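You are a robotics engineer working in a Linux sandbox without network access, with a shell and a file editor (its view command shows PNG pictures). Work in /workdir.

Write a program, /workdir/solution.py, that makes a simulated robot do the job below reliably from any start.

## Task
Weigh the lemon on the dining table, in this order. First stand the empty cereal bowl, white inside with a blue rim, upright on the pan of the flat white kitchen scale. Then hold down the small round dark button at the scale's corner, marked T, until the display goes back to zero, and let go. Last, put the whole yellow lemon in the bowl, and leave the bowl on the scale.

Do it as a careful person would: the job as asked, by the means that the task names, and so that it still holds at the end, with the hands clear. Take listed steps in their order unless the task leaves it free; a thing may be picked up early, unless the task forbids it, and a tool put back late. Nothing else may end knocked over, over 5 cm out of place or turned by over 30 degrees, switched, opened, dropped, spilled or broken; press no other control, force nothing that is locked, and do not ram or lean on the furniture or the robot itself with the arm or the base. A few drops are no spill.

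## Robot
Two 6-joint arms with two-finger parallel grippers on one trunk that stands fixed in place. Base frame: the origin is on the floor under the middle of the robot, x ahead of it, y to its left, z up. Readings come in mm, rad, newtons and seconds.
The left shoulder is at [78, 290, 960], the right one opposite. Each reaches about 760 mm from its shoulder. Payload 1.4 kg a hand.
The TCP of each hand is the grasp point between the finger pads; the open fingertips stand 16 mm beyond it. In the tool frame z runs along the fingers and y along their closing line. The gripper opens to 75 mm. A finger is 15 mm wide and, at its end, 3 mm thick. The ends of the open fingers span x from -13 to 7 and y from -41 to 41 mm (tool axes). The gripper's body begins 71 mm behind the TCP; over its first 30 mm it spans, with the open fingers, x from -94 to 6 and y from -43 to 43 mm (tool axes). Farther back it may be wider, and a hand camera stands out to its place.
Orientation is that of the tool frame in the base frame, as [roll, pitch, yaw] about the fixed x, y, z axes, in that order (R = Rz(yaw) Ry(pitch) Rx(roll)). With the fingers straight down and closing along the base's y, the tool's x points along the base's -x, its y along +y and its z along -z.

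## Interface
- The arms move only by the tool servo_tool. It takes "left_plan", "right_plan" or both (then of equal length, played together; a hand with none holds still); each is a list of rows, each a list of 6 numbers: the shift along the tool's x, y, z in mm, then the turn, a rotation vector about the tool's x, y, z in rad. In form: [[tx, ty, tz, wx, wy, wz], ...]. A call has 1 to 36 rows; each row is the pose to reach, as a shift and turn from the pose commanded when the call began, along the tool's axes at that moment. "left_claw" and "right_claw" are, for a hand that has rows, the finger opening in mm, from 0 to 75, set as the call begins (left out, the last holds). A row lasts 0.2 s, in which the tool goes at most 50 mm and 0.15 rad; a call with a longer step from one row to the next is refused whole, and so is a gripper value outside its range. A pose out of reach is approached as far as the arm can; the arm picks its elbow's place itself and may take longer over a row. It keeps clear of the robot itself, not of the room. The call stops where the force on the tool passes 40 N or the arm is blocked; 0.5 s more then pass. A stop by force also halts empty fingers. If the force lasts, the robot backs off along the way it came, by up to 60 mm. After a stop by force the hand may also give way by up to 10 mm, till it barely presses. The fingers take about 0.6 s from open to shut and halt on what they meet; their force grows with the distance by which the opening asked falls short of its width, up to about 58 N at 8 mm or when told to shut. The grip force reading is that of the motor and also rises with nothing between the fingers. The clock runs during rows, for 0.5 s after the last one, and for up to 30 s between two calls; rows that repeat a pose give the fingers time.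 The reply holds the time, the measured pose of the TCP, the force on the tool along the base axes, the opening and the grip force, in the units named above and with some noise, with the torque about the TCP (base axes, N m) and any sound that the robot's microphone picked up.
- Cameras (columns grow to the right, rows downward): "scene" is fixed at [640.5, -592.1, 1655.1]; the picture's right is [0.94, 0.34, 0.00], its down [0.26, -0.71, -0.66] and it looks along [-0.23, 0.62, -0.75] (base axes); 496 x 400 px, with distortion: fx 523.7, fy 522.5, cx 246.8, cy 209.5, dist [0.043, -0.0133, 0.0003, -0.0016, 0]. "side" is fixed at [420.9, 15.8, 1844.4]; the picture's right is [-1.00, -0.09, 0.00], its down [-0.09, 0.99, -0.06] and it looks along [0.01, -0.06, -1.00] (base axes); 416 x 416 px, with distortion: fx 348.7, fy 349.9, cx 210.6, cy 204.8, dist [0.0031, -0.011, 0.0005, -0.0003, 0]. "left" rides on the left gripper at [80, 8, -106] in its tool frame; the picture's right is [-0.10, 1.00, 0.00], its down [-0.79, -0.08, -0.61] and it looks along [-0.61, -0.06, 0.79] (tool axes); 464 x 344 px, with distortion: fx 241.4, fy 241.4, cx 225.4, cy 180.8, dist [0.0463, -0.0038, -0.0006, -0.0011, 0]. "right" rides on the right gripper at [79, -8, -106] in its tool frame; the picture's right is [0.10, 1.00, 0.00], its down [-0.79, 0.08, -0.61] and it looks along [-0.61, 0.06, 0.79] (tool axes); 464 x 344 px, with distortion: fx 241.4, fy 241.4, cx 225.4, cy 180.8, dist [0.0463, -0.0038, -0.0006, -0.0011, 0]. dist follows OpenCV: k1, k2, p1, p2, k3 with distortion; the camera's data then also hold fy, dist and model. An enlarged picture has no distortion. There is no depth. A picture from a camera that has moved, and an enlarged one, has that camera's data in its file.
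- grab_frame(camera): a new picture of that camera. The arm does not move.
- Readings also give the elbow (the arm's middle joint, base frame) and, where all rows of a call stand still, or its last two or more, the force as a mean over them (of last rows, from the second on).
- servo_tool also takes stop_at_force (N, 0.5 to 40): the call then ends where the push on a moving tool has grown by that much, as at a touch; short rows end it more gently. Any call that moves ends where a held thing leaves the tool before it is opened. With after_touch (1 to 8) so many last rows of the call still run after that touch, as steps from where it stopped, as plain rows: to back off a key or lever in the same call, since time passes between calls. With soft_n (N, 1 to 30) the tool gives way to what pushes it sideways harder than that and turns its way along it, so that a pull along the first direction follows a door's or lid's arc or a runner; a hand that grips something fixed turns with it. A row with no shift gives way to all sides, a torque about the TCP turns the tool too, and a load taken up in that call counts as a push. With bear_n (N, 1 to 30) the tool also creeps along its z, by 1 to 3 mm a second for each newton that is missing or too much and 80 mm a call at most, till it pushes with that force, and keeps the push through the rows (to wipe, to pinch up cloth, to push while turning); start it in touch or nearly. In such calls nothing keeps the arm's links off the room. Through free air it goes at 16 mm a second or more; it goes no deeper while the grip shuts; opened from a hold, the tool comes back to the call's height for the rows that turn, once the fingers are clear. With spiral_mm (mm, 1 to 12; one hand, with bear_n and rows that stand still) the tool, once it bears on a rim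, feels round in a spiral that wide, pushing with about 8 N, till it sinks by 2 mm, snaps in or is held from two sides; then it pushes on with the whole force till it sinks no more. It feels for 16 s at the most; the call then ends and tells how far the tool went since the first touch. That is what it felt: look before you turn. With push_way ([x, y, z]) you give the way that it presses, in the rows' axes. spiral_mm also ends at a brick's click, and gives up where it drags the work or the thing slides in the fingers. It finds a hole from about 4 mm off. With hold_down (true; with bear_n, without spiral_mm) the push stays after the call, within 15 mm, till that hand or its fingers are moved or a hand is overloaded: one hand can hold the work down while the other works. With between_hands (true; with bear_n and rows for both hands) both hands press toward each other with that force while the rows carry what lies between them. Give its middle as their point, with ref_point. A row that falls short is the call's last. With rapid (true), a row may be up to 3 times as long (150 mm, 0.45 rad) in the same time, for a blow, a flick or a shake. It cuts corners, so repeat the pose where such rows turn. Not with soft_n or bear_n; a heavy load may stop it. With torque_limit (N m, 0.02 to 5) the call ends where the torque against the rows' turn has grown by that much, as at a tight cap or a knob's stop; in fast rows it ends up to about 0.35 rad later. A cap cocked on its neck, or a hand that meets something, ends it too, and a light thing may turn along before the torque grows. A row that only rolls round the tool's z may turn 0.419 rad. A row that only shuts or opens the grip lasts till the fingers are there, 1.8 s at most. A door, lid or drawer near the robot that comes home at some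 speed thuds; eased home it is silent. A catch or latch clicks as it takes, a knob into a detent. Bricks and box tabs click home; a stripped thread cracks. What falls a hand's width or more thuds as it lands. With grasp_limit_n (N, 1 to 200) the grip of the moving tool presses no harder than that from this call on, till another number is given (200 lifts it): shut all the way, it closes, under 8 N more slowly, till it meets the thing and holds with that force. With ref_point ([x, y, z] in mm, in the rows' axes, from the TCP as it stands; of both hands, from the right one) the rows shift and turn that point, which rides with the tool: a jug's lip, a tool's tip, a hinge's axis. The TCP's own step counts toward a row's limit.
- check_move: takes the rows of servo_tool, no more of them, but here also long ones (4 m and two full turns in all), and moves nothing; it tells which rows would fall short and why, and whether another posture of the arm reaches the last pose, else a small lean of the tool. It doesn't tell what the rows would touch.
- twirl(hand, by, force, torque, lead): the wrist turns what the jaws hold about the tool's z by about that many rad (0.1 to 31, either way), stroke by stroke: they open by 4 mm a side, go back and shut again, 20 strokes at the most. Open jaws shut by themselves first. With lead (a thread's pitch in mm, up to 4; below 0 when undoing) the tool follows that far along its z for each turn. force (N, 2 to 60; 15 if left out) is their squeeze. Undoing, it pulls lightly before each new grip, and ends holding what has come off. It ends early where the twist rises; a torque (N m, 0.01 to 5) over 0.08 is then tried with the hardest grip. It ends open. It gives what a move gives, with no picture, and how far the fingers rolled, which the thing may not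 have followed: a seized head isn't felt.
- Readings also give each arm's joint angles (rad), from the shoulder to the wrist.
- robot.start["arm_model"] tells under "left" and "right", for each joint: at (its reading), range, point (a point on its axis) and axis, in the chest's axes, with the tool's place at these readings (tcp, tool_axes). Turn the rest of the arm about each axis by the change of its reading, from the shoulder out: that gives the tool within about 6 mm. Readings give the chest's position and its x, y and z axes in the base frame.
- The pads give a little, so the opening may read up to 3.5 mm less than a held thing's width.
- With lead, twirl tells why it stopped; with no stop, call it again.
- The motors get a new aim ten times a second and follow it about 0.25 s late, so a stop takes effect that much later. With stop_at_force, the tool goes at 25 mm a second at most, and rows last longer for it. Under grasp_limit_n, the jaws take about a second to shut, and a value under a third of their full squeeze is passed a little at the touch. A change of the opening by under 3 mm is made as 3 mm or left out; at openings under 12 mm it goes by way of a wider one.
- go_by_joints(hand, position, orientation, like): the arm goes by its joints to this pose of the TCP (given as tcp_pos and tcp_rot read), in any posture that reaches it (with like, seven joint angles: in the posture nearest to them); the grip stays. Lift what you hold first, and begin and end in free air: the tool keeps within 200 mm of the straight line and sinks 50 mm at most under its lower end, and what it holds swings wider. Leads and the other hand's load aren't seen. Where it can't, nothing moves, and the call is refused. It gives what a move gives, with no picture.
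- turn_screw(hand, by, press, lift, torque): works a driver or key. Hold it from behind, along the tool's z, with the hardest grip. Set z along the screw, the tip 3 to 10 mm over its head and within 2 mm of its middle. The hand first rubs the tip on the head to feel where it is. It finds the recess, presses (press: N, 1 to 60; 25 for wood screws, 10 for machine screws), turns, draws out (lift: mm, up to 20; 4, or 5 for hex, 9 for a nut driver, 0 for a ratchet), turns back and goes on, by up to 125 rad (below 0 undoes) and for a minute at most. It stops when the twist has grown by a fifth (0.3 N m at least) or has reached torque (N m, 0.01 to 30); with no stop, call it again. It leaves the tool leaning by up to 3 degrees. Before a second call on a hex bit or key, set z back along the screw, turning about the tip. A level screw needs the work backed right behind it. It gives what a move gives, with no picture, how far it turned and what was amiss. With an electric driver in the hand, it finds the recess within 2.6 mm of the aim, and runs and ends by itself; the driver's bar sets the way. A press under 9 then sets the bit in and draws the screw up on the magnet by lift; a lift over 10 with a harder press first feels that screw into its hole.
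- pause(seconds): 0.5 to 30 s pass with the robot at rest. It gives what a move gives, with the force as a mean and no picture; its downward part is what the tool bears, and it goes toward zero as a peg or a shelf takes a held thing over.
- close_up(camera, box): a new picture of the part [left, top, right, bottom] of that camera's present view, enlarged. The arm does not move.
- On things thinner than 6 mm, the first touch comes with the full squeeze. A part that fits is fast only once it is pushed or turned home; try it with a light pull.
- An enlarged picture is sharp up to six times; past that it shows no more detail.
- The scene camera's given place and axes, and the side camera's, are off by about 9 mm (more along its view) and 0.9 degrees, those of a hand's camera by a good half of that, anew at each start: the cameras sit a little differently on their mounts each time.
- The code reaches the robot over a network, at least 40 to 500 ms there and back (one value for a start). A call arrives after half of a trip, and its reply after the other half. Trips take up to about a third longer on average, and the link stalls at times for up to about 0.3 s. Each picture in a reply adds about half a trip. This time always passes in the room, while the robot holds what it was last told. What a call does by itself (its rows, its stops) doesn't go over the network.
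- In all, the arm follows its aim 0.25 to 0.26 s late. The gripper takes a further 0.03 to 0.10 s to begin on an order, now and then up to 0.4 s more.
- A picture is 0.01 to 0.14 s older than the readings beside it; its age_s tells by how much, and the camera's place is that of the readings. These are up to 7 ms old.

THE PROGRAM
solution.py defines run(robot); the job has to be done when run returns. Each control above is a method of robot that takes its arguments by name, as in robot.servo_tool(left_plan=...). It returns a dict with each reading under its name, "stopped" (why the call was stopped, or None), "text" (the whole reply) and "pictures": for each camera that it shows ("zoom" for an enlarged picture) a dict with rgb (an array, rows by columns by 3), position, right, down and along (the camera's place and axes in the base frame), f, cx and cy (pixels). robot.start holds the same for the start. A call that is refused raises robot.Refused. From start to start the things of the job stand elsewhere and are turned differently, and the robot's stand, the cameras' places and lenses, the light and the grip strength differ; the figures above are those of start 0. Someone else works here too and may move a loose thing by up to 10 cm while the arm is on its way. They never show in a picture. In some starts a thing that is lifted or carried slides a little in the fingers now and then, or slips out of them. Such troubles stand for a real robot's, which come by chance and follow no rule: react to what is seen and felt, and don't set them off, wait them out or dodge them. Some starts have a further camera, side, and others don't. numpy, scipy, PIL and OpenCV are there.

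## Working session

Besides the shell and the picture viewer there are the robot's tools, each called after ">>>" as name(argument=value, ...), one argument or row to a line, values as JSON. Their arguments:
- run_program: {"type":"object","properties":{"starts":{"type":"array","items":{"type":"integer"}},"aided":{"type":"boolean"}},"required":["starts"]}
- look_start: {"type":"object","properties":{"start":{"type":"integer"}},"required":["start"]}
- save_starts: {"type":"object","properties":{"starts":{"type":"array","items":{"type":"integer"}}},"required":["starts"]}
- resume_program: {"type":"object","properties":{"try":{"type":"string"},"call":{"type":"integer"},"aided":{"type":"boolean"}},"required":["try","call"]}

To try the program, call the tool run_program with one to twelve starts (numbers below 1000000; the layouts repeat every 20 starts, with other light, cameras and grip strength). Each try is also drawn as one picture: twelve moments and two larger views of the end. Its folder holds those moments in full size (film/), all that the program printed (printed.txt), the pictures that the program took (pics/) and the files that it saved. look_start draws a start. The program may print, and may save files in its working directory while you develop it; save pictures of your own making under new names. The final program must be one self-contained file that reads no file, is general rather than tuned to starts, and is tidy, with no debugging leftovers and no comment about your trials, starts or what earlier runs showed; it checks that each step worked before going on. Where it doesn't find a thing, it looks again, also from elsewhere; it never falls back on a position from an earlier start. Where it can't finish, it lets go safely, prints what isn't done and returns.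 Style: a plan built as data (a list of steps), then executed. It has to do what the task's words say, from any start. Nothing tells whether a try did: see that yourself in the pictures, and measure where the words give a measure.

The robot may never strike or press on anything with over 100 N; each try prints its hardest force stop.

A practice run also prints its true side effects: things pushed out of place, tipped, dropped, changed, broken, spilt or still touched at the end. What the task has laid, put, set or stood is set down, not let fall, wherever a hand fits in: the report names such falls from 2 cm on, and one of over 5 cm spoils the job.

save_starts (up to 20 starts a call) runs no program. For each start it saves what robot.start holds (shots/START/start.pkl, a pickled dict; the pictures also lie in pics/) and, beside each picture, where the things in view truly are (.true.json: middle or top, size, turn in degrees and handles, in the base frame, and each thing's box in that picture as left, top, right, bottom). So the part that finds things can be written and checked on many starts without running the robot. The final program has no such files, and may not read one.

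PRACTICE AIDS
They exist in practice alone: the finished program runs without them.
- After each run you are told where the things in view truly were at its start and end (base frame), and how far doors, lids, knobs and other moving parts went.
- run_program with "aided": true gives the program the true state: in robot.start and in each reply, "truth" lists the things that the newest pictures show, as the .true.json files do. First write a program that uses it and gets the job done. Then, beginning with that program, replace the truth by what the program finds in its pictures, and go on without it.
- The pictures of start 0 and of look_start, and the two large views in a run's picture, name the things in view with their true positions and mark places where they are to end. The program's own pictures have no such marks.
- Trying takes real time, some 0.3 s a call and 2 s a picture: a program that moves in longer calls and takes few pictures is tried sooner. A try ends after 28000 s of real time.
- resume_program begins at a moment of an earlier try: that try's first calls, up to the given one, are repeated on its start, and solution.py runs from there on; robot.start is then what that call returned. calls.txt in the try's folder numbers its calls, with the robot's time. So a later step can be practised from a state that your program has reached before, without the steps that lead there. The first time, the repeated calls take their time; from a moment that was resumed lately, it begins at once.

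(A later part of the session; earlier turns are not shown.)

```bash
cd /workdir; cat src/d_arm.py src/e_plan.py
```

```text
# ---------------------------------------------------------------- arms and cameras

class Arm:
    """One arm with its camera.

    The hand does not quite lie where it is read. `skew` and `offset` are the turn and the shift
    between the two, as its camera last saw them; poses handed in and out allow for both.
    `lead` is how far the arm aims beyond the tool to make its soft joints bear a force.
    """

    def __init__(self, robot, side):
        self.robot, self.side, self.reply = robot, side, robot.start
        model = robot.start["arm_model"][side]
        chest = Pose(np.array(robot.start["chest position"]), np.array(robot.start["chest axes"]).T)
        self.real = np.linalg.norm(model["axis"], axis=1) > 0.5
        self.zero, self.limits = np.array(model["at"])[self.real], np.array(model["range"])[self.real]
        self.pivots = place(chest, np.array(model["point"])[self.real])
        self.spindles = unit(np.array(model["axis"])[self.real] @ chest.axes.T)
        axes = Rotation.from_matrix(np.transpose(model["tool_axes"])).as_matrix()
        self.hand = compose(chest, Pose(np.array(model["tcp"]), axes))
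        self.skew, self.offset, self.lead = np.eye(3), np.zeros(3), ORIGIN
        picture = robot.start["pictures"][side]
        self.gains = white_balance(picture["rgb"])
        self.given_mount = self.mount = compose(inverse(self.tool), picture_pose(picture))
        self.brightest = picture["rgb"]
        self.calibrated = self.clicked = False

    @property
    def tool(self):
        axes = Rotation.from_euler("xyz", self.reply[self.side + "_tcp_rot"]).as_matrix()
        return Pose(self.offset + self.reply[self.side + "_tcp_pos"], self.skew @ axes)

    @property
    def joints(self):
        return np.array(self.reply[self.side + "_joint angles"])[self.real]

    @property
    def gap(self):
        return self.reply[self.side + "_finger_gap"]

    def bearing(self, point):
        return heading(point - self.pivots[0])

    def forward(self, joints):
        """Tool poses for rows of joint angles, with each joint's axis and a point on it."""
        link = Pose(np.tile(self.offset, (len(joints), 1)), np.tile(np.eye(3), (len(joints), 1, 1)))
        spindles, pivots = [], []
        for spindle, pivot, angle in zip(self.spindles, self.pivots, (joints - self.zero).T):
            spindles.append(link.axes @ spindle)
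            pivots.append(link.at + link.axes @ pivot)
            swing = turn(angle[:, None] * spindle)
            link = compose(link, Pose(pivot - swing @ pivot, swing))
        tool = compose(link, self.hand)
        return Pose(tool.at, self.skew @ tool.axes), np.stack(spindles, 1), np.stack(pivots, 1)

    def solve(self, poses):
        """Joint angles for tool poses, and whether they reach them."""
        at, axes = np.reshape(poses.at, (-1, 3)), np.reshape(poses.axes, (-1, 3, 3))
        joints = np.tile([0, 0.6, 1.6, 0.6, np.pi / 2, 0], (len(at), 1))
        for _ in range(30):
            tool, spindles, pivots = self.forward(joints)
            twist = turn_vector(axes @ tool.axes.transpose(0, 2, 1)) @ self.skew
            error = np.hstack([at - tool.at, 200 * twist])
            rate = np.concatenate([np.cross(spindles, tool.at[:, None] - pivots), 200 * spindles], 2)
            step = np.linalg.solve(rate @ rate.transpose(0, 2, 1) + 100 * np.eye(6),
                                   rate @ error[..., None])[..., 0]
            step /= np.maximum(1, np.abs(step).max(1, keepdims=True) / 0.4)
            joints = np.clip(joints + step, *self.limits.T)
        return joints, np.linalg.norm(error, axis=1) < 1

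    def strain(self, poses):
        """A cost for each pose: zero at ease, about one near a limit, huge out of reach."""
        joints, reached = self.solve(poses)
        room = np.minimum(joints - self.limits[:, 0], self.limits[:, 1] - joints)
        tight = ramp(room, 0.22, 0.0) ** 2
        stretched = ramp(joints[:, 2], 1.0, 0.2) ** 2
        return np.where(reached, 3 * (tight.sum(1) + stretched), 1e3)

    def eased(self, pose):
        """The pose, with the fingers leaned outward as far as its reach calls for."""
        leans = np.radians(np.arange(0, 41, 4))
        axes = turn(np.outer(leans, np.cross(level(self.bearing(pose.at)), UP))) @ pose.axes
        poses = Pose(np.tile(pose.at, (len(leans), 1)), axes)
        return pick(poses, (self.strain(poses) + 8 * leans).argmin())

    def as_read(self, pose):
        return Pose(pose.at - self.offset, self.skew.T @ pose.axes)

    def servo(self, steps, opening=None, **options):
        """Run through poses given from the present aim, one a row, and rest at the last."""
        rows = np.hstack([steps.at, turn_vector(steps.axes)]).tolist()
        options[self.side + "_plan"] = rows + rows[-1:]
        if opening is not None:
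            options[self.side + "_claw"] = float(opening)
        self.reply = self.robot.servo_tool(**options)
        self.clicked |= "click" in self.reply.get("heard", "")
        if self.reply["stopped"]:
            self.lead = ORIGIN
            raise Trouble(f"the {self.side} arm {self.reply['stopped']}")

    def steer(self, origin, aims, **options):
        for first in range(0, len(aims.at), 35):
            part = pick(aims, slice(first, first + 35))
            self.servo(compose(inverse(origin), part), **options)
            origin = pick(part, -1)

    def follow(self, path, **options):
        """Take the tool through these poses."""
        self.steer(*(compose(self.as_read(poses), self.lead) for poses in (self.tool, path)), **options)
        if "out of reach" in self.reply["text"] and length(self.tool.at - path.at[-1]) > 20:
            raise Trouble(f"a place is out of the {self.side} arm's reach")

    def bear(self, point, force):
        """Keep the tool in place and have it exert this force at this point."""
        _, (spindles,), (pivots,) = self.forward(self.joints[None])
        give = np.cross(spindles, point - pivots) @ force / STIFFNESS
        poses = self.as_read(self.forward(np.array([self.joints, self.joints + give]))[0])
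        before, self.lead = self.lead, compose(inverse(pick(poses, 0)), pick(poses, 1))
        self.steer(before, line(before, self.lead, 6))

    def relax(self):
        if self.lead is not ORIGIN:
            before, self.lead = self.lead, ORIGIN
            self.steer(before, line(before, ORIGIN, 6))

    def move(self, target, pace=20.0, **options):
        """Go straight to a pose, at so many mm a row."""
        self.follow(line(self.tool, target, pace), **options)

    def settle(self, target, within, pace=12.0):
        """Go to a pose, and make up for what the soft joints fall short."""
        for _ in range(3):
            if length(self.tool.at - target.at) > within or turn_apart(self.tool, target) > 0.04:
                self.move(target, pace)

    def travel(self, target, pace=30.0, **options):
        """Swing to a pose joint by joint, no lower on the way than at either end."""
        (goal,), (reached,) = self.solve(target)
        if not reached:
            raise Trouble(f"a place is out of the {self.side} arm's reach")
        shares = np.linspace(0, 1, 241)[:, None]
        path = self.forward(self.joints + shares * (goal - self.joints))[0]
        path.at[:] += (1 - shares) * (self.tool.at - path.at[0])
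        path.at[:, 2] = np.maximum(path.at[:, 2], min(self.tool.at[2], target.at[2]))
        swings = turn_vector(path.axes[1:] @ path.axes[:-1].transpose(0, 2, 1))
        stride = np.linalg.norm([np.diff(path.at, axis=0) / pace, swings / 0.1], axis=2).max()
        count = int(240 * stride) + 1
        self.follow(pick(path, np.round(np.arange(1, count + 1) * 240 / count).astype(int)), **options)

    def grip(self, opening, force=200):
        self.servo(Pose(np.zeros((6, 3)), np.tile(np.eye(3), (6, 1, 1))), opening, grasp_limit_n=force)

    def pause(self, seconds):
        self.reply = self.robot.pause(seconds=seconds)

    def view_of(self, picture):
        read = compose(picture_pose(picture), inverse(self.given_mount))
        tool = Pose(read.at + self.offset, self.skew @ read.axes)
        view = View(picture, self.gains, compose(tool, self.mount))
        view.hide_gripper(tool, self.gap)
        return view

    def look(self):
        picture = self.robot.grab_frame(camera=self.side)["pictures"][self.side]
        if not self.calibrated and self.gap > OPEN - 1:
            self.brightest = np.maximum(self.brightest, picture["rgb"])
            fingers = View({**picture, "rgb": self.brightest}, self.gains, self.given_mount)
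            mount = camera_mount(fingers, OPEN)
            self.mount, self.calibrated = mount or self.mount, mount is not None
        return self.view_of(picture)

    def look_closer(self, box):
        return self.view_of(self.robot.close_up(camera=self.side, box=box)["pictures"]["zoom"])

    def true_up(self, seen, known):
        """Correct skew and offset so that a thing seen at one pose lies at its known one."""
        correction, tool = compose(known, inverse(seen)), self.tool
        self.skew = correction.axes @ self.skew
        self.offset = self.offset + place(correction, tool.at) - tool.at


class RoomCamera:
    """A fixed camera."""

    def __init__(self, robot, name):
        self.robot, self.name = robot, name
        self.gains = white_balance(robot.start["pictures"][name]["rgb"])
        self.correction = ORIGIN

    def view_of(self, picture):
        return View(picture, self.gains, compose(self.correction, picture_pose(picture)))

    def look(self):
        return self.view_of(self.robot.grab_frame(camera=self.name)["pictures"][self.name])

    def look_closer(self, box):
        return self.view_of(self.robot.close_up(camera=self.name, box=box)["pictures"]["zoom"])

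    def true_up(self, seen, known):
        self.correction = compose(compose(known, inverse(seen)), self.correction)

# ---------------------------------------------------------------- choosing poses

def gripper_points(gap):
    """Points on the outside of fingers, body and camera, in the tool's frame."""
    shares = np.linspace(0, 1, 4)[:, None, None, None]
    fingers = finger_sections(gap)
    fingers = np.concatenate([fingers, (fingers[:, :, :2] + fingers[:, :, 2:]) / 2], axis=2)
    lengthwise = (1 - shares[..., None]) * fingers[:, :-1] + shares[..., None] * fingers[:, 1:]
    low, high = body_corners(gap)[[0, -1]]
    body = [[x, y, high[2]] for x in np.linspace(low[0], high[0], 6) for y in np.linspace(low[1], high[1], 8)]
    camera = [[x, y, z] for x in (40, 70, 100) for y in (-25, 25) for z in (-125, -88)]
    return np.vstack([lengthwise.reshape(-1, 3), body, camera])


def distance_to_bowl(bowl, points):
    inside = local(bowl, points)
    flat = np.stack([np.hypot(inside[..., 0], inside[..., 1]), inside[..., 2]], axis=-1)
    distances = []
    for start, way in zip(BOWL_PROFILE, np.diff(BOWL_PROFILE, axis=0)):
        share = np.clip((flat - start) @ way / (way @ way), 0, 1)
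        distances.append(np.linalg.norm(flat - start - share[..., None] * way, axis=-1))
    return np.min(distances, axis=0) - RIM_BEAD


def distance_to_scale(scale, points):
    inside = local(scale, points)
    beyond = np.concatenate([np.abs(inside[..., :2]) - SCALE_HALF, inside[..., 2:]], axis=-1)
    return np.linalg.norm(np.maximum(beyond, 0), axis=-1) + np.minimum(beyond.max(-1), 0)


def distance_to_lemon(lemon, points):
    return np.linalg.norm(points - lemon.at, axis=-1) - LEMON_HALF_LENGTH


DISTANCE_TO = {SCALE: distance_to_scale, BOWL: distance_to_bowl, LEMON: distance_to_lemon}
HULL = {BOWL: np.vstack([circle(32) * (radius + 3) + UP * z for radius, z in BOWL_PROFILE[1:]]),
        LEMON: np.vstack([33 * (np.cos(up) * circle(12) + np.sin(up) * UP) for up in np.linspace(-1.2, 1.2, 5)])}


def clearance(poses, gap, distance_to):
    """How near the gripper comes to something in each of these poses."""
    return distance_to(poses.at[:, None] + gripper_points(gap) @ poses.axes.transpose(0, 2, 1)).min(1)


def crowding(distance, wanted):
    return 6 * np.clip(1 - distance / wanted, 0, 3) ** 2


def tool_axes(bearing, leans, rolls):
    """Fingers down, leaned outward along bearing and rolled, for all pairs of these degrees."""
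    lean, roll = (np.radians(grid.ravel()) for grid in np.meshgrid(leans, rolls))
    axes = (turn(UP * bearing) @ turn(np.outer(-lean, [0, 1, 0])) @ np.diag([-1.0, 1.0, -1.0])
            @ turn(np.outer(roll, UP)))
    return axes, lean, roll


def cheapest(options, purpose):
    """Of several (arm, poses, costs), the arm and the pose that cost least."""
    arm, poses, costs = min(options, key=lambda option: option[2].min())
    if costs.min() > 40:
        raise Trouble(f"no arm has the reach and the room to {purpose}")
    return arm, pick(poses, costs.argmin())


def lookouts(arm, point, height):
    """Poses at this height over the table whose camera shows the point clear of the fingers."""
    axes, lean, roll = tool_axes(arm.bearing(point), np.arange(-10, 46, 5), [-20, 0, 20])
    sight = axes @ (arm.mount.axes @ unit(np.array([0, -0.3, 1])))
    camera = axes @ arm.mount.at
    reach = (TABLE + height + camera[:, 2] - point[2]) / -sight[:, 2]
    poses = Pose(point - reach[:, None] * sight - camera, axes)
    return arm, poses, arm.strain(poses) + np.abs(lean) + np.abs(roll)


def bowl_grips(bearings, side, pitch):
    """Tool poses in the bowl's frame that pinch its wall at these bearings from its middle."""
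    outward = level(bearings)
    down = -np.cos(WALL_SLOPE) * UP - np.sin(WALL_SLOPE) * outward
    closing = side * (np.cos(WALL_SLOPE) * outward - np.sin(WALL_SLOPE) * UP)
    axes = np.stack([np.cross(closing, down), closing, down], axis=-1) @ turn([0, pitch, 0])
    return Pose(RIM_RADIUS * outward + 14 * down - axes @ WALL_PAD, axes)


def bowl_seat(scale):
    """Where the middle of the bowl's rim is when it stands on the pan."""
    return place(scale, PAN) + UP * BOWL_DEPTH


def bowl_drops(arm, grip, scale):
    """Poses that stand the bowl, held by this grip, on the pan; short of its middle if need be."""
    seat = bowl_seat(scale)
    bearing = arm.bearing(seat)
    spin, short = (grid.ravel() for grid in np.meshgrid(np.radians(np.arange(-80, 81, 10)), [0, 7, 14, 28]))
    bowls = Pose(seat - np.outer(short, level(bearing)),
                 turn(np.outer(spin + bearing + np.pi - heading(grip.at), UP)))
    poses = compose(bowls, grip)
    costs = arm.strain(poses) + arm.strain(shifted(poses, UP * CARRY)) + short / 5 + 0.3 * np.abs(spin)
    return arm, poses, costs


def bowl_grasps(arm, bowl, scale, distance_to):
    """Ways to take the bowl by its wall so that it can also be stood on the scale."""
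    offsets = np.radians(np.arange(-80, 81, 10))
    toward = heading(local(bowl, arm.pivots[0]))
    at, axes, costs = [], [], []
    for side in (1, -1):
        for pitch in np.radians([0, -10, -20]):
            grips = bowl_grips(toward + offsets, side, pitch)
            grasps = compose(bowl, grips)
            facing = unit(bowl_seat(scale) - bowl.at) @ grasps.axes[:, :, 0].T
            at.append(grasps.at)
            axes.append(grasps.axes)
            costs.append(arm.strain(grasps) + 0.5 * arm.strain(backed(grasps, HOVER))
                         + bowl_drops(arm, pick(grips, 0), scale)[2].min()
                         + crowding(clearance(grasps, BOWL_OPENING, distance_to), 15)
                         + 2 * abs(pitch) + 0.3 * np.abs(offsets) + 0.3 * facing)
    return arm, Pose(np.concatenate(at), np.concatenate(axes)), np.concatenate(costs)


def lowest_tip(axes):
    """The part of the shut fingers' end that touches a level surface first, from the TCP."""
    corners = finger_sections(0)[:, 0].reshape(-1, 3) @ np.swapaxes(axes, -1, -2)
    weights = np.exp((corners[..., 2:].min(-2, keepdims=True) - corners[..., 2:]) / 1.0)
    return (corners * weights).sum(-2) / weights.sum(-2)


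def button_presses(arm, scale, bowl):
    """Poses that set the shut fingers on the button, clear of the bowl, the display in sight."""
    button = place(scale, BUTTON)
    axes, lean, _ = tool_axes(arm.bearing(button), np.arange(0, 36, 5), np.arange(-100, 101, 10))
    poses = Pose(button - lowest_tip(axes), axes)
    cameras = compose(poses, arm.mount)
    corners = place(scale, DISPLAY + [[x, y, 0] for x in (-14, 14) for y in (-34, 34)])
    seen = (corners - cameras.at[:, None]) @ cameras.axes
    across, down = (seen[..., axis] / np.maximum(seen[..., 2], 1) for axis in (0, 1))
    tip = local(arm.mount, FINGERTIP)
    behind_fingers = down - tip[1] / tip[2] - 1.1 * (np.abs(across - tip[0] / tip[2]) - 0.1)
    hidden = np.max([np.abs(across) - 0.85, -down - 0.68, down - 0.3, behind_fingers], axis=(0, 2))
    shares = np.linspace(0, 1, 12)[:, None, None]
    sight_lines = (1 - shares) * cameras.at + shares * place(scale, DISPLAY + [14, 0, 0])
    costs = (arm.strain(poses) + arm.strain(shifted(poses, UP * BUTTON_HOVER)) + 3 * lean
             + crowding(clearance(poses, 0, lambda points: distance_to_bowl(bowl, points)), 25)
             + crowding(distance_to_bowl(bowl, sight_lines).min(0), 10) + 3 * ramp(hidden, -0.05, 0.1))
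    return arm, poses, costs


def lemon_grasps(arm, lemon, distance_to):
    """Poses that take the lemon from above, best across its length."""
    axes, lean, _ = tool_axes(arm.bearing(lemon.at), np.arange(0, 41, 5), np.arange(-100, 101, 10))
    poses = Pose(lemon.at - axes @ LEMON_PAD, axes)
    room = np.min([clearance(backed(poses, back), OPEN, distance_to) for back in (0, 20, 40)], axis=0)
    costs = (arm.strain(poses) + arm.strain(backed(poses, HOVER)) + crowding(room, 12)
             + 2 * lean + 2 * np.abs(axes[:, 2, 1]) + 1.5 * (axes[:, :, 1] @ lemon.axes[:, 0]) ** 2)
    return arm, poses, costs


def lemon_seat(bowl):
    """Where the lemon's middle is when it lies in the bowl."""
    return bowl.at + UP * (BOWL_FLOOR + LEMON_RADIUS - BOWL_DEPTH)


def lemon_drops(arm, bowl, held_at):
    """Poses that lay the lemon, held at this point of the tool, in the bowl."""
    seat = lemon_seat(bowl)
    axes, lean, _ = tool_axes(arm.bearing(seat), np.arange(0, 46, 5), np.arange(-100, 101, 10))
    poses = Pose(seat - axes @ held_at, axes)
    room = clearance(poses, arm.gap + LET_GO, lambda points: distance_to_bowl(bowl, points))
    swing = np.linalg.norm(turn_vector(axes @ arm.tool.axes.T), axis=1)
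    costs = (arm.strain(poses) + arm.strain(shifted(poses, UP * OVER_RIM)) + crowding(room, 14)
             + 2 * lean + np.abs(axes[:, 2, 1]) + 0.3 * swing)
    return arm, poses, costs
```

```bash
cd /workdir; cat src/f_job.py; cat dev/wrap.py
```

```text
# ---------------------------------------------------------------- the job

Hold = namedtuple("Hold", "thing grip way")  # the tool's pose in the thing's frame; poses passed


def standing(pose, height):
    """The level pose at this height over the table that has the place and heading of pose."""
    return Pose(np.array([*pose.at[:2], TABLE + height]), turn(UP * heading(pose.axes[:, 0])))


def search(eye, thing, middle, half):
    """Look for a thing in a stretch of the table, and at each likely spot more closely."""
    view = eye.look()
    headings = np.linspace(0, 2 * np.pi, thing.headings, endpoint=False)
    middle = np.array([*middle[:2], TABLE + thing.height])
    for guess in sweep(view, thing.probes(view), middle, half, headings, thing.step):
        box, sight = view.box_round(guess.at, thing.radius), view.camera.at - guess.at
        guesses = [guess, shifted(guess, sight * SCALE_HEIGHT / sight[2])]
        pose = box and thing.fit(eye.look_closer(box), guesses, spread_of(15, thing.rise, 4, 8))
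        if pose:
            return pose
    return None


class Job:
    """What is known of the table, with the actions and checks that the plan is made of."""

    def __init__(self, robot):
        self.arms = [Arm(robot, side) for side in ("left", "right")]
        self.cameras = [RoomCamera(robot, name) for name in ("scene", "side")
                        if name in robot.start["pictures"]]
        self.known, self.trued, self.parked = {}, set(), set()
        self.hold = None
        self.presses, self.tared = 0, False

    # ---- moving about

    def rise(self):
        """Draw the hand at work back along its fingers to a safe height."""
        arm, tool = self.arm, self.arm.tool
        short = TABLE + SAFE_HEIGHT - tool.at[2]
        if short > 20:
            arm.move(arm.eased(backed(tool, short / max(-tool.axes[2, 2], 0.7))))

    def park(self, arm):
        if arm not in self.parked:
            self.arm, outward = arm, np.sign(arm.pivots[0, 1])
            self.rise()
            spot = np.array([*arm.pivots[0, :2], TABLE]) + [230, 50 * outward, 215]
            arm.travel(Pose(spot, tool_axes(arm.bearing(spot), [10], [0])[0][0]), opening=OPEN)
            self.parked.add(arm)

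    def clear_hands(self):
        for arm in sorted(self.arms, key=lambda arm: arm is not self.arm):
            self.park(arm)

    def approach(self, arm, hover, opening):
        """Bring an empty hand to a pose from above, with the other one out of its way."""
        for other in self.arms:
            if other is not arm:
                self.park(other)
        self.arm = arm
        self.parked.discard(arm)
        self.rise()
        above = shifted(hover, UP * max(0.0, TABLE + SAFE_HEIGHT - hover.at[2]))
        arm.travel(arm.eased(above), opening=opening)
        arm.settle(hover, within=7)

    def room(self, *things):
        """A function that tells how far points are from the table and these things on it."""
        def distance_to(points):
            distances = [DISTANCE_TO[thing](self.known[thing], points) for thing in things]
            return np.min([points[..., 2] - TABLE, *distances], axis=0)
        return distance_to

    # ---- seeing

    def find(self, thing):
        """Look for a thing with the fixed cameras, and then with a hand's camera from above."""
        for camera in self.cameras:
            pose = search(camera, thing, TABLE_MIDDLE, TABLE_HALF)
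            if pose:
                return camera, pose
        for ahead, aside in ((0, 0), (0, 1), (0, -1), (1, 0.5), (1, -0.5), (-1, 0.5), (-1, -0.5)):
            spot = TABLE_MIDDLE + [130 * ahead, 280 * aside, 0]
            arm, hover = cheapest([lookouts(arm, spot, 220) for arm in self.arms], "look round")
            self.approach(arm, hover, OPEN)
            pose = search(arm, thing, spot, (200, 200))
            if pose:
                return arm, pose
        raise Trouble(f"the {thing.name} is nowhere to be seen")

    def survey(self):
        self.clear_hands()
        if SCALE not in self.known:
            self.trued.clear()
            eye, seen = self.find(SCALE)
            self.known = {SCALE: standing(seen, SCALE_HEIGHT)}
            for camera in self.cameras:
                sighted = seen if camera is eye else search(camera, SCALE, seen.at, (60, 60))
                if sighted:
                    camera.true_up(sighted, self.known[SCALE])
        for thing in (BOWL, LEMON):
            if thing not in self.known:
                self.known[thing] = self.find(thing)[1]

    def pose_of(self, thing):
        if self.hold and self.hold.thing is thing:
            return compose(self.arm.tool, inverse(self.hold.grip))
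        return self.known[thing]

    def hand_view(self, *hidden):
        view = self.arm.look()
        for thing in hidden:
            view.hide(place(self.pose_of(thing), HULL[thing]))
        return view

    def seek(self, thing, view, spread):
        """A thing's pose in a hand's picture: where it is expected, or else near there."""
        guess = self.known[thing]
        pose = thing.fit(view, [guess], spread)
        if pose is None:
            guesses = sweep(view, thing.probes(view), guess.at, (130, 130),
                            [heading(guess.axes[:, 0])], thing.step)
            pose = thing.fit(view, guesses, spread)
        return pose

    def sight(self, thing):
        """Bring a thing's place up to date. Gives how far that is from the last one."""
        pose = self.seek(thing, self.hand_view(), spread_of(20, thing.rise, 4, 1))
        before = self.known.pop(thing)
        if pose is None:
            raise Trouble(f"the {thing.name} is not where it was")
        self.known[thing] = pose
        return length(pose.at - before.at)

    def sight_scale(self):
        """True the arm up by the scale, which serves as the landmark. Tells if it was seen."""
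        known, first = self.known[SCALE], self.arm not in self.trued
        hidden = [thing for thing in (BOWL, LEMON) if thing in self.known]
        spread = spread_of(25, 20, 4, 6) if first else spread_of(8, 8, 2, 2)
        seen = self.seek(SCALE, self.hand_view(*hidden), spread)
        if seen is None:
            return False
        shift, swing = (65, 12) if first else (32, 7)
        if length(seen.at - known.at) > shift or turn_apart(seen, known) > np.radians(swing):
            self.known.clear()
            raise Trouble("the scale has been moved")
        self.arm.true_up(seen, known)
        return True

    def look_till(self, arm, satisfied):
        """Take a hand from one view of the scale's front to another, till it has seen enough."""
        for ahead, aside, height in ((-35, 0, 150), (-40, 50, 180), (-70, -45, 130), (-100, 0, 210)):
            spot = place(self.known[SCALE], np.array([ahead, aside, 0]))
            self.approach(arm, cheapest([lookouts(arm, spot, height)], "see the scale")[1], OPEN)
            result = satisfied()
            if result:
                return result
        return None

    def get_bearings(self, arm):
        """Before its first task, an arm looks at its own fingers and at the scale."""
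        if arm not in self.trued:
            if not self.look_till(arm, lambda: self.sight_scale() and arm.calibrated):
                self.known.clear()
                raise Trouble(f"the {arm.side} hand's camera can't make out the scale and the fingers")
            self.trued.add(arm)

    def display(self):
        """What the display shows to the hand's camera."""
        view = self.hand_view(BOWL)
        scale = self.seek(SCALE, view, spread_of(8, 8, 2, 2))
        box = scale and view.box_round(place(scale, DISPLAY), 45)
        return box and read_display(self.arm.look_closer(box), scale)

    # ---- taking hold

    def line_up(self, thing, options, opening):
        """Come down toward a thing in stages, looking at it anew at each. Gives the grasp."""
        for _ in range(4):
            arm, grasp = cheapest([options(arm) for arm in self.arms], f"take the {thing.name}")
            self.get_bearings(arm)
            self.approach(arm, backed(grasp, HOVER), opening)
            for distance, leeway in ((HOVER, 20), (0.4 * HOVER, 10)):
                planned_for = self.known[thing]
                arm.settle(backed(grasp, distance), within=7)
                if self.sight(thing) > leeway:
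                    break
                if thing is BOWL:
                    grasp = compose(compose(self.known[thing], inverse(planned_for)), grasp)
                else:
                    grasp = shifted(grasp, self.known[thing].at - planned_for.at)
            else:
                return grasp
        raise Trouble(f"the {thing.name} does not stay put")

    def take(self, thing, options, opening, squeeze):
        grasp = self.line_up(thing, options, opening)
        arm = self.arm
        arm.settle(backed(grasp, 28), within=3)
        arm.move(grasp, pace=8, stop_at_force=30)
        arm.settle(grasp, within=3, pace=6)
        self.hold = Hold(thing, compose(inverse(self.known[thing]), arm.tool), [arm.tool])
        arm.grip(0, squeeze)
        if not self.holding():
            raise Trouble(f"the fingers missed the {thing.name}")

    def holding(self):
        least, most = self.hold.thing.widths
        return least < self.arm.gap < most

    def carry(self, target):
        """Move what is held: the bowl straight, so that it stays level, and the lemon by the joints."""
        (self.arm.move if self.hold.thing is BOWL else self.arm.travel)(target, pace=16)
        self.hold.way.append(target)

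    def check_hold(self):
        """See that the thing is still in the fingers, and how it lies there now."""
        arm, thing = self.arm, self.hold.thing
        if not self.holding():
            raise Trouble(f"the {thing.name} has slipped out")
        expected = self.pose_of(thing)
        spread = spread_of(6, 6, 8, 0.1) if thing is BOWL else spread_of(4, 4, 1, 1)
        seen = thing.fit(arm.look(), [expected], spread)
        if seen and length(seen.at - expected.at) < 35:
            self.hold = self.hold._replace(grip=compose(inverse(seen), arm.tool))

    def set_down(self, target):
        """Lower what is held, hand its weight over to what it stands on, and open the fingers."""
        arm, thing = self.arm, self.hold.thing
        arm.settle(shifted(target, UP * 10), within=3, pace=8)
        arm.settle(shifted(target, -UP), within=3, pace=4)
        arm.relax()
        self.known[thing] = self.pose_of(thing)
        self.let_go()

    def let_go(self):
        arm, thing = self.arm, self.hold.thing
        self.hold = None
        arm.grip(BOWL_OPENING if thing is BOWL else min(OPEN, max(arm.gap, 2 * LEMON_RADIUS) + LET_GO))

    def recover(self):
        """After a setback: put back what is held by the way it came, and draw the hand away."""
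        if self.hold:
            thing, (taken_at, *way) = self.hold.thing, self.hold.way
            try:
                if way and self.holding():
                    for pose in reversed(way):
                        self.carry(pose)
                    self.set_down(taken_at)
            finally:
                self.known.pop(thing, None)
                if self.hold:
                    self.let_go()
        self.arm.relax()
        self.rise()

    # ---- the bowl

    def take_bowl(self):
        def options(arm):
            return bowl_grasps(arm, self.known[BOWL], self.known[SCALE], self.room(SCALE, LEMON))

        self.take(BOWL, options, BOWL_OPENING, BOWL_SQUEEZE)

    def stand_bowl_on_pan(self):
        arm, scale, start = self.arm, self.known[SCALE], self.known[BOWL].at
        way = start + np.linspace(0, 1, 20)[:, None] * (bowl_seat(scale) - start)
        lemon_near = np.linalg.norm((way - self.known[LEMON].at)[:, :2], axis=1).min() < 105
        floor = TABLE + CARRY + (2 * LEMON_RADIUS if lemon_near else SCALE_HEIGHT)
        lifted = shifted(self.hold.way[0], UP * (floor + BOWL_DEPTH - start[2]))
        arm.bear(start, BOWL_WEIGHT * UP)
        self.carry(lifted)
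        arm.settle(lifted, within=6)
        self.check_hold()
        drop = cheapest([bowl_drops(arm, self.hold.grip, scale)], "stand the bowl on the pan")[1]
        seat = compose(drop, inverse(self.hold.grip))
        self.carry(shifted(drop, UP * (floor - scale.at[2])))
        self.check_hold()
        self.sight_scale()
        self.set_down(compose(seat, self.hold.grip))
        arm.move(arm.eased(backed(arm.tool, HOVER)), pace=14)
        self.sight(BOWL)

    def bowl_on_pan(self):
        if not {SCALE, BOWL} <= self.known.keys():
            return False
        bowl, seat = self.known[BOWL], bowl_seat(self.known[SCALE])
        return (flat_distance(bowl.at, seat) < (30 if self.tared else 21)
                and abs(bowl.at[2] - seat[2]) < 13 and tilt(bowl) < np.radians(9))

    # ---- the button

    def touch_button(self):
        """Set the shut fingers on the button."""
        scale, bowl = self.known[SCALE], self.known[BOWL]
        arm, press = cheapest([button_presses(arm, scale, bowl) for arm in self.arms], "press T")
        self.get_bearings(arm)
        self.approach(arm, shifted(press, UP * BUTTON_HOVER), 0)
        for height, within in ((BUTTON_HOVER, 7), (16, 3)):
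            arm.settle(shifted(press, UP * height), within, pace=8)
            if not self.sight_scale():
                self.trued.discard(arm)
                raise Trouble("the button is not to be seen")
        arm.clicked = False
        arm.settle(shifted(press, UP * 7), within=2, pace=4)
        arm.settle(press, within=2.5, pace=4)

    def hold_button(self):
        """Push till the button clicks, hold it down while watching the display, and let go.

        A scale may wait for the finger to leave before it shows the zero, so the hold has a
        time limit, and what counts is what the display shows afterwards.
        """
        arm, touch = self.arm, self.arm.tool
        self.presses += 1
        for push in BUTTON_PUSHES[:1 + self.presses]:
            arm.bear(touch.at + lowest_tip(touch.axes), -push * UP)
            if flat_distance(arm.tool.at, touch.at) > BUTTON_RADIUS:
                raise Trouble("the fingers have slid off the button")
            if arm.clicked:
                break
        for _ in range(2):
            arm.pause(2.5)
            if self.display() == "zero":
                break
        arm.relax()
        arm.move(shifted(arm.tool, UP * 35), pace=10)

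    def check_display(self):
        """See the zero; where glare or a finger hides it, from somewhere else."""
        self.arm.pause(2.5)
        shown = self.display() or self.look_till(self.arm, self.display)
        self.tared = shown == "zero"

    # ---- the lemon

    def take_lemon(self):
        def options(arm):
            return lemon_grasps(arm, self.known[LEMON], self.room(SCALE, BOWL))

        self.take(LEMON, options, OPEN, LEMON_SQUEEZE)

    def lay_lemon_in_bowl(self):
        arm = self.arm
        self.carry(arm.eased(shifted(arm.tool, UP * 1.5 * CARRY)))
        self.check_hold()
        options = lemon_drops(arm, self.known[BOWL], inverse(self.hold.grip).at)
        over = shifted(cheapest([options], "reach into the bowl")[1], UP * OVER_RIM)
        away = (arm.tool.at - over.at) * [1, 1, 0]
        beside = min(1.0, (RIM_RADIUS + LEMON_RADIUS + 30) / length(away))
        self.carry(arm.eased(shifted(over, beside * away)))
        self.carry(over)
        self.check_hold()
        bowl = self.seek(BOWL, self.hand_view(LEMON), spread_of(12, 5, 2, 1))
        self.known[BOWL] = bowl or self.known[BOWL]
        if not self.bowl_on_pan():
            raise Trouble("the bowl has left the pan")
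        self.set_down(Pose(lemon_seat(self.known[BOWL]) - over.axes @ inverse(self.hold.grip).at, over.axes))
        arm.move(shifted(arm.tool, UP * OVER_RIM), pace=12)
        self.sight(BOWL)
        self.sight(LEMON)

    def lemon_in_bowl(self):
        return ({BOWL, LEMON} <= self.known.keys()
                and flat_distance(self.known[LEMON].at, self.known[BOWL].at) < 55)


Step = namedtuple("Step", "goal actions done")
PLAN = [
    Step("find the scale, the bowl and the lemon",
         [Job.survey], lambda job: len(job.known) == 3),
    Step("stand the bowl on the scale",
         [Job.take_bowl, Job.stand_bowl_on_pan], Job.bowl_on_pan),
    Step("hold T till the display shows zero",
         [Job.touch_button, Job.hold_button, Job.check_display], lambda job: job.tared),
    Step("put the lemon in the bowl",
         [Job.take_lemon, Job.lay_lemon_in_bowl], Job.lemon_in_bowl),
    Step("take the hands away",
         [Job.clear_hands], lambda job: len(job.parked) == 2),
]


def attempt(robot, job, goal, actions):
    """Carry out some actions. Tells whether they ran to their end."""
    try:
        for action in actions:
            action(job)
    except (Trouble, robot.Refused) as trouble:
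        print(f"Setback in '{goal}': {trouble}")
        return False
    return True


def run(robot):
    """Always work on the first step whose result is not there, till there is none."""
    job = Job(robot)
    for _ in range(len(PLAN) + SETBACKS):
        step = next((step for step in PLAN if not step.done(job)), None)
        if step is None:
            break
        if not attempt(robot, job, step.goal, step.actions):
            attempt(robot, job, "let go", [Job.recover])
        elif not step.done(job):
            print(f"Setback in '{step.goal}': the result is not as it should be")
    attempt(robot, job, "take the hands away", [Job.clear_hands])
    undone = [step.goal for step in PLAN if not step.done(job)]
    print("Not done: " + "; ".join(undone) if undone else "Done: the lemon is being weighed in the bowl.")


# ================================================================ DEV WRAPPER (not in the final file)
import pickle as _pickle, time as _time, traceback as _tb
np.set_printoptions(precision=1, suppress=True, linewidth=200)
DEV = globals().get("DEV", {})
import builtins as _b
_LINES = []
def print(*a):
    t = " ".join(str(x) for x in a); _LINES.append(t)
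    if t.startswith(("Setback", "Done", "Not done", "CRASH", "cpu")): _b.print(t[:160] if not t.startswith("CRASH") else t)
_job_run = run
_STATE = {}

class _Proxy:
    def __init__(self, robot):
        self._r = robot; self.Refused = robot.Refused
        self.start = dict(robot.start)
        if DEV.get("noside"):
            self.start["pictures"] = {k: v for k, v in robot.start["pictures"].items() if k != "side"}
        self.log = [("start", {}, robot.start)]
        self.truth = {}
        self._note(robot.start)
    def _note(self, r):
        for t in r.get("truth", None) or []:
            self.truth[t["name"]] = t
    def __getattr__(self, name):
        f = getattr(self._r, name)
        def call(**kw):
            try:
                r = f(**kw)
            except self.Refused as e:
                self.log.append((name, kw, {"refused": str(e)})); print("   REFUSED", name, e); raise
            self.log.append((name, kw, r)); self._note(r)
            n = len(self.log) - 1
            if name == "servo_tool":
                side = "left" if "left_plan" in kw else "right"
                rows = np.array(kw[side + "_plan"])
                opt = {k: v for k, v in kw.items() if not k.endswith("_plan") and k != "push_way"}
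                print(f"   {n} t{r['time']:.0f} {side[0]} n{len(rows)} d{length(rows[-1,:3]):.0f} w{np.degrees(length(rows[-1,3:])):.0f} -> {np.array(r[side+'_tcp_pos'])} F{np.array(r[side+'_ft_force'])} gap {r[side+'_finger_gap']} {opt or ''} {r['stopped'] or ''}",
                      *[k for k in r if "reach" in k], r.get("heard", ""))
            else:
                print(f"   {n} {name} {kw}")
            return r
        return call

def _true(name):
    t = _STATE["p"].truth.get(name)
    return None if t is None else np.array(t["centre"])

_NAMES = {"bowl": ("cereal bowl", 28), "lemon": ("lemon", 0), "scale": ("kitchen scale", 9)}
def _vs_truth(job, thing, pose):
    s, t = _true("kitchen scale"), _true(_NAMES[thing.name][0])
    if s is None or t is None or SCALE not in job.known: return ""
    return f"err {local(job.known[SCALE], pose.at) - (t + UP * _NAMES[thing.name][1] - s - UP * 9)}"

def _trace(cls, name, after=None):
    f = getattr(cls, name)
    def g(self, *a, **k):
        if after is None: print(f"{cls.__name__}.{name}")
        r = f(self, *a, **k)
        if after: print(f" {name}:", after(self, r, *a))
        return r
    setattr(cls, name, g)

def _pp(p): return None if p is None else f"{p.at} tilt {np.degrees(tilt(p)):.1f}"
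_trace(Job, "seek", lambda j, r, thing, *a: f"{thing.name} {_pp(r)} " + (_vs_truth(j, thing, r) if r else ""))
_trace(Job, "find", lambda j, r, thing: f"{thing.name} {_pp(r[1])} " + _vs_truth(j, thing, r[1]))
_trace(Job, "display", lambda j, r, *a: r)
_trace(Job, "check_hold", lambda j, r: f"in tool {inverse(j.hold.grip).at} " + _pp(compose(j.arm.tool, inverse(j.hold.grip))) + _vs_truth(j, j.hold.thing, compose(j.arm.tool, inverse(j.hold.grip))))
_trace(Arm, "true_up", lambda a, r, *x: f"{a.side} skew {np.degrees(turn_vector(a.skew))} offset {a.offset} mount {a.mount.at - a.given_mount.at} {a.calibrated}")
for _s in PLAN:
    for _i, _a in enumerate(_s.actions):
        def _w(job, _a=_a):
            _STATE["job"] = job
            print("==", _a.__name__); _a(job)
        _s.actions[_i] = _w
_trace(Job, "recover")

def run(robot):
    p = _STATE["p"] = _Proxy(robot)
    t0 = _time.process_time()
    try:
        _job_run(p)
    except Exception:
        print("CRASH", _tb.format_exc())
    finally:
        print("cpu", round(_time.process_time() - t0, 1), "calls", len(p.log))
        open("detail.txt", "w").write("\n".join(_LINES) + "\n")
        if not DEV.get("replay"):
            _pickle.dump(p.log, open("log.pkl", "wb"))
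```

```bash
cd /workdir; ls runs | tail -30; sed -n '/take_lemon/,$p' runs/*011*54*/detail.txt | cut -c1-230 | head -90
```

```text
003_start0
004_start9
005_start1
006_start1
007_start1
008_start1
009_start0
009_start11
009_start3
009_start5
010_start0
010_start11
010_start5
010_start8
011_start42
011_start44
011_start46
011_start47
011_start49
011_start50
011_start52
011_start53
011_start54
011_start55
011_start56
011_start57
== take_lemon
   62 t101 r n5 d79 w0 -> [508.3 -42.  898.3] F[-6.8 -4.3 -2.1] gap 0.0   
   63 t105 r n15 d360 w41 -> [ 296.7 -325.7  966.9] F[3.1 0.  1.7] gap 74.7 {'right_claw': 75.0}  
   64 t109 l n18 d390 w45 -> [498.   30.6 904.8] F[-6.5  3.1 -1.4] gap 75.0 {'left_claw': 75.0}  
   65 grab_frame {'camera': 'left'}
 seek: scale [605.1  18.9 761. ] tilt 4.3 err [12.6 25.5 -7. ]
 true_up: left skew [-4.2 -0.9  2.2] offset [-15.  -19.6   4.1] mount [ 5.5  0.9 -0.6] True
   66 t115 l n19 d191 w99 -> [515.1 216.  882.4] F[ 4.5 -1.1  1.8] gap 75.0 {'left_claw': 75.0}  
   67 t116 l n3 d23 w1 -> [508.3 220.2 859.3] F[-3.2  0.1  0. ] gap 75.0   
   68 grab_frame {'camera': 'left'}
 seek: lemon [488.  200.6 779.2] tilt 0.0 err [-5.9 -3.5  2.2]
   69 t119 l n5 d48 w0 -> [502.4 218.1 815.5] F[-0.5  0.3  1.6] gap 75.0   
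   70 grab_frame {'camera': 'left'}
 seek: lemon [487.9 198.6 780.1] tilt 0.0 err [-6.1 -5.6  3.1]
   71 t120 l n2 d9 w0 -> [501.5 214.6 805.6] F[ 1.7 -0.5  2.1] gap 75.0   
   72 t122 l n5 d27 w0 -> [501.5 214.5 779.4] F[0.8 0.4 1.4] gap 75.0 {'stop_at_force': 30}  
   73 t126 l n7 d0 w0 -> [500.8 215.1 776.5] F[-1.1 -0.7  1.5] gap 49.5 {'grasp_limit_n': 16.0, 'left_claw': 0.0}  
== lay_lemon_in_bowl
   74 t128 l n3 d27 w0 -> [493.7 216.  787.5] F[ 0.7  0.2 -1.8] gap 49.5   
   75 grab_frame {'camera': 'left'}
 check_hold: in tool [-2.2 -1.7 -0.6] [481.2 197.9 792.2] tilt 2.5err [-4.8 -6.1  5.2]
   76 t133 l n20 d133 w103 -> [552.1 129.6 868.8] F[ 2.9 -1.7 -2. ] gap 49.5   
   77 t137 l n14 d133 w1 -> [618.8  17.9 861.7] F[ 8.1 -3.4 -2.8] gap 49.5   
   78 grab_frame {'camera': 'left'}
 check_hold: in tool [ 6.8 -4.4 -4. ] [594.9  -1.6 864.6] tilt 39.0err [-34.    8.2 -43.4]
   79 grab_frame {'camera': 'left'}
 seek: bowl [601.7  -4.9 807.9] tilt 1.9 err [ -9.3  -0.2 -19.1]
Setback in 'put the lemon in the bowl': the bowl has left the pan
Job.recover
   80 t139 l n2 d7 w2 -> [628.7  15.3 880.6] F[ 4.6 -1.1  0. ] gap 49.5   
   81 t143 l n14 d135 w2 -> [543.2 127.6 848.8] F[-2.4 -1.2 -3.5] gap 49.5   
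   82 t148 l n20 d107 w102 -> [514.8 210.5 820.7] F[-4.9 -0.1 -0.5] gap 49.5   
   83 t150 l n6 d34 w3 -> [503.5 214.3 792.1] F[-2.7 -0.8  0.3] gap 49.5   
   84 t151 l n2 d3 w1 -> [500.3 214.5 788.8] F[-2.   1.3  0.2] gap 49.5   
   85 t153 l n4 d10 w0 -> [503.4 214.  780.3] F[-0.7 -0.9  1.5] gap 49.5   
   86 t155 l n7 d0 w0 -> [502.7 214.1 779.5] F[-2.3  0.9 -0.3] gap 66.6 {'grasp_limit_n': 200, 'left_claw': 66.4}  
   87 t157 l n7 d101 w0 -> [498.6 214.5 868.5] F[-1.  -0.4 -2.5] gap 66.6   
== survey
   88 t161 l n11 d265 w57 -> [307.3 372.2 964.2] F[3.3 0.  2.1] gap 75.0 {'left_claw': 75.0}  
   89 grab_frame {'camera': 'scene'}
   90 close_up {'camera': 'scene', 'box': [326, 252, 393, 320]}
 find: lemon [497.4 201.  776.8] tilt 0.0 err [ 1.5 -0.3 -0.2]
== take_bowl
   91 t166 r n16 d398 w61 -> [514.9  -5.  891.1] F[-5.2 -2.9 -0.8] gap 43.8 {'right_claw': 44.0}  
   92 t168 r n2 d9 w1 -> [517.8  -4.  882.9] F[-5.5 -3.7 -0.4] gap 43.8   
   93 grab_frame {'camera': 'right'}
 seek: bowl [592.7  20.7 834.3] tilt 1.0 err [-3.7  3.6  7.3]
   94 t171 r n4 d23 w13 -> [512.8  -0.4 890.6] F[ 1.1  0.1 -2.2] gap 43.8 {'right_claw': 44.0}  
   95 t172 r n3 d14 w2 -> [513.7   2.3 904.5] F[-0.4  0.  -1.2] gap 43.8   
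   96 grab_frame {'camera': 'right'}
 seek: bowl [593.2  20.4 836.9] tilt 1.1 err [-3.2  3.2  9.9]
   97 t175 r n6 d48 w0 -> [527.9  10.5 873.4] F[-6.  -2.9  0.1] gap 43.8   
   98 t176 r n3 d15 w1 -> [529.6  10.6 860.1] F[-4.9 -2.  -0.8] gap 43.8   
   99 grab_frame {'camera': 'right'}
 seek: bowl [593.2  19.4 835.4] tilt 1.2 err [-3.3  2.2  8.4]
   100 t178 r n2 d9 w0 -> [531.8  11.3 855.9] F[-1.2 -0.8  1.9] gap 43.8   
   101 t179 r n2 d5 w1 -> [528.9   9.5 848.4] F[-7.2 -3.9 -0.2] gap 43.8   
   102 t180 r n2 d3 w0 -> [530.2  10.  851.5] F[-5.5 -2.2 -0.1] gap 43.8   
   103 t183 r n5 d28 w0 -> [536.4  12.8 823.9] F[-9.8 -5.3  0.3] gap 43.8 {'stop_at_force': 30}  
   104 t185 r n7 d0 w0 -> [537.9  14.1 824.7] F[-4.  -2.1  0.6] gap 7.2 {'grasp_limit_n': 58.0, 'right_claw': 0.0}  
== stand_bowl_on_pan
   105 t187 r n6 d30 w5 -> [540.   15.1 825.9] F[-6.  -3.5 -2.5] gap 7.2   
   106 t188 r n2 d8 w1 -> [535.1  13.1 828. ] F[-3.1 -2.2 -4. ] gap 7.2   
   107 grab_frame {'camera': 'right'}
 check_hold: in tool [-8.6 66.6 10.9] [588.6  15.5 837.5] tilt 1.9err [-3.   2.4  9.5]
   108 t190 r n3 d29 w6 -> [557.2  -0.1 846.7] F[-3.9 -1.5 -3.1] gap 7.2   
   109 grab_frame {'camera': 'right'}
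 check_hold: in tool [-9.  67.2 11.2] [614.   -4.3 855.7] tilt 1.7err [-1.   0.2  9.7]
   110 grab_frame {'camera': 'right'}
 seek: scale [594.   -7.6 773.9] tilt 0.8 err [ 0.9 -0.8  5.9]
 true_up: right skew [-3.4  2.7  0.1] offset [ -8.5 -23.   -7.1] mount [12.5  3.  -5.2] True
   111 t193 r n3 d12 w1 -> [557.3  -5.9 836.8] F[-0.3 -0.1 -2.4] gap 7.2   
   112 t194 r n2 d4 w1 -> [553.1  -5.8 832. ] F[ 3.   2.3 -0.9] gap 7.2   
   113 t196 r n2 d4 w1 -> [552.8  -4.4 832.1] F[-4.2 -2.1 -1.7] gap 7.2   
   114 t197 r n3 d8 w1 -> [557.6  -2.  828. ] F[ 4.5  1.2 -1.1] gap 7.2   
   115 t198 r n3 d5 w1 -> [557.1  -2.1 827.9] F[1.5 1.6 0.3] gap 7.2   
   116 t200 r n3 d5 w1 -> [556.3  -2.7 828.3] F[ 4.8  1.7 -0.2] gap 7.2   
   117 t202 r n6 d30 w5 -> [555.9  -3.7 826.3] F[5.7 3.9 1.4] gap 7.2   
   118 t204 r n7 d0 w0 -> [555.8  -3.4 826.9] F[-0.7 -0.4 -0.6] gap 44.1 {'grasp_limit_n': 200, 'right_claw': 44.0}  right hand out of reach, approached as far as the arm can 
   119 t207 r n8 d85 w0 -> [522.4 -19.5 888.9] F[ 5.3  2.9 -0.1] gap 44.1   
   120 grab_frame {'camera': 'right'}
 seek: bowl [608.7  -6.5 829.4] tilt 1.2 err [-3.4  2.1  2.4]
== take_lemon
   121 t211 r n16 d390 w54 -> [ 300.  -328.7  976.7] F[ 2.4 -0.8  1.9] gap 75.0 {'right_claw': 75.0}  
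   122 t214 l n11 d269 w56 -> [509.9 216.  886.3] F[-4.6  0.6 -0.2] gap 75.0 {'left_claw': 75.0}  
   123 t216 l n4 d26 w1 -> [512.  216.1 863.5] F[-1.9  0.3  0.5] gap 75.0   
   124 grab_frame {'camera': 'left'}
 seek: lemon [489.7 195.7 779.2] tilt 0.0 err [-6.3 -5.4  2.2]
   125 t219 l n6 d52 w0 -> [503.  212.7 811.8] F[-6.2  1.   2.1] gap 75.0   
   126 grab_frame {'camera': 'left'}
```

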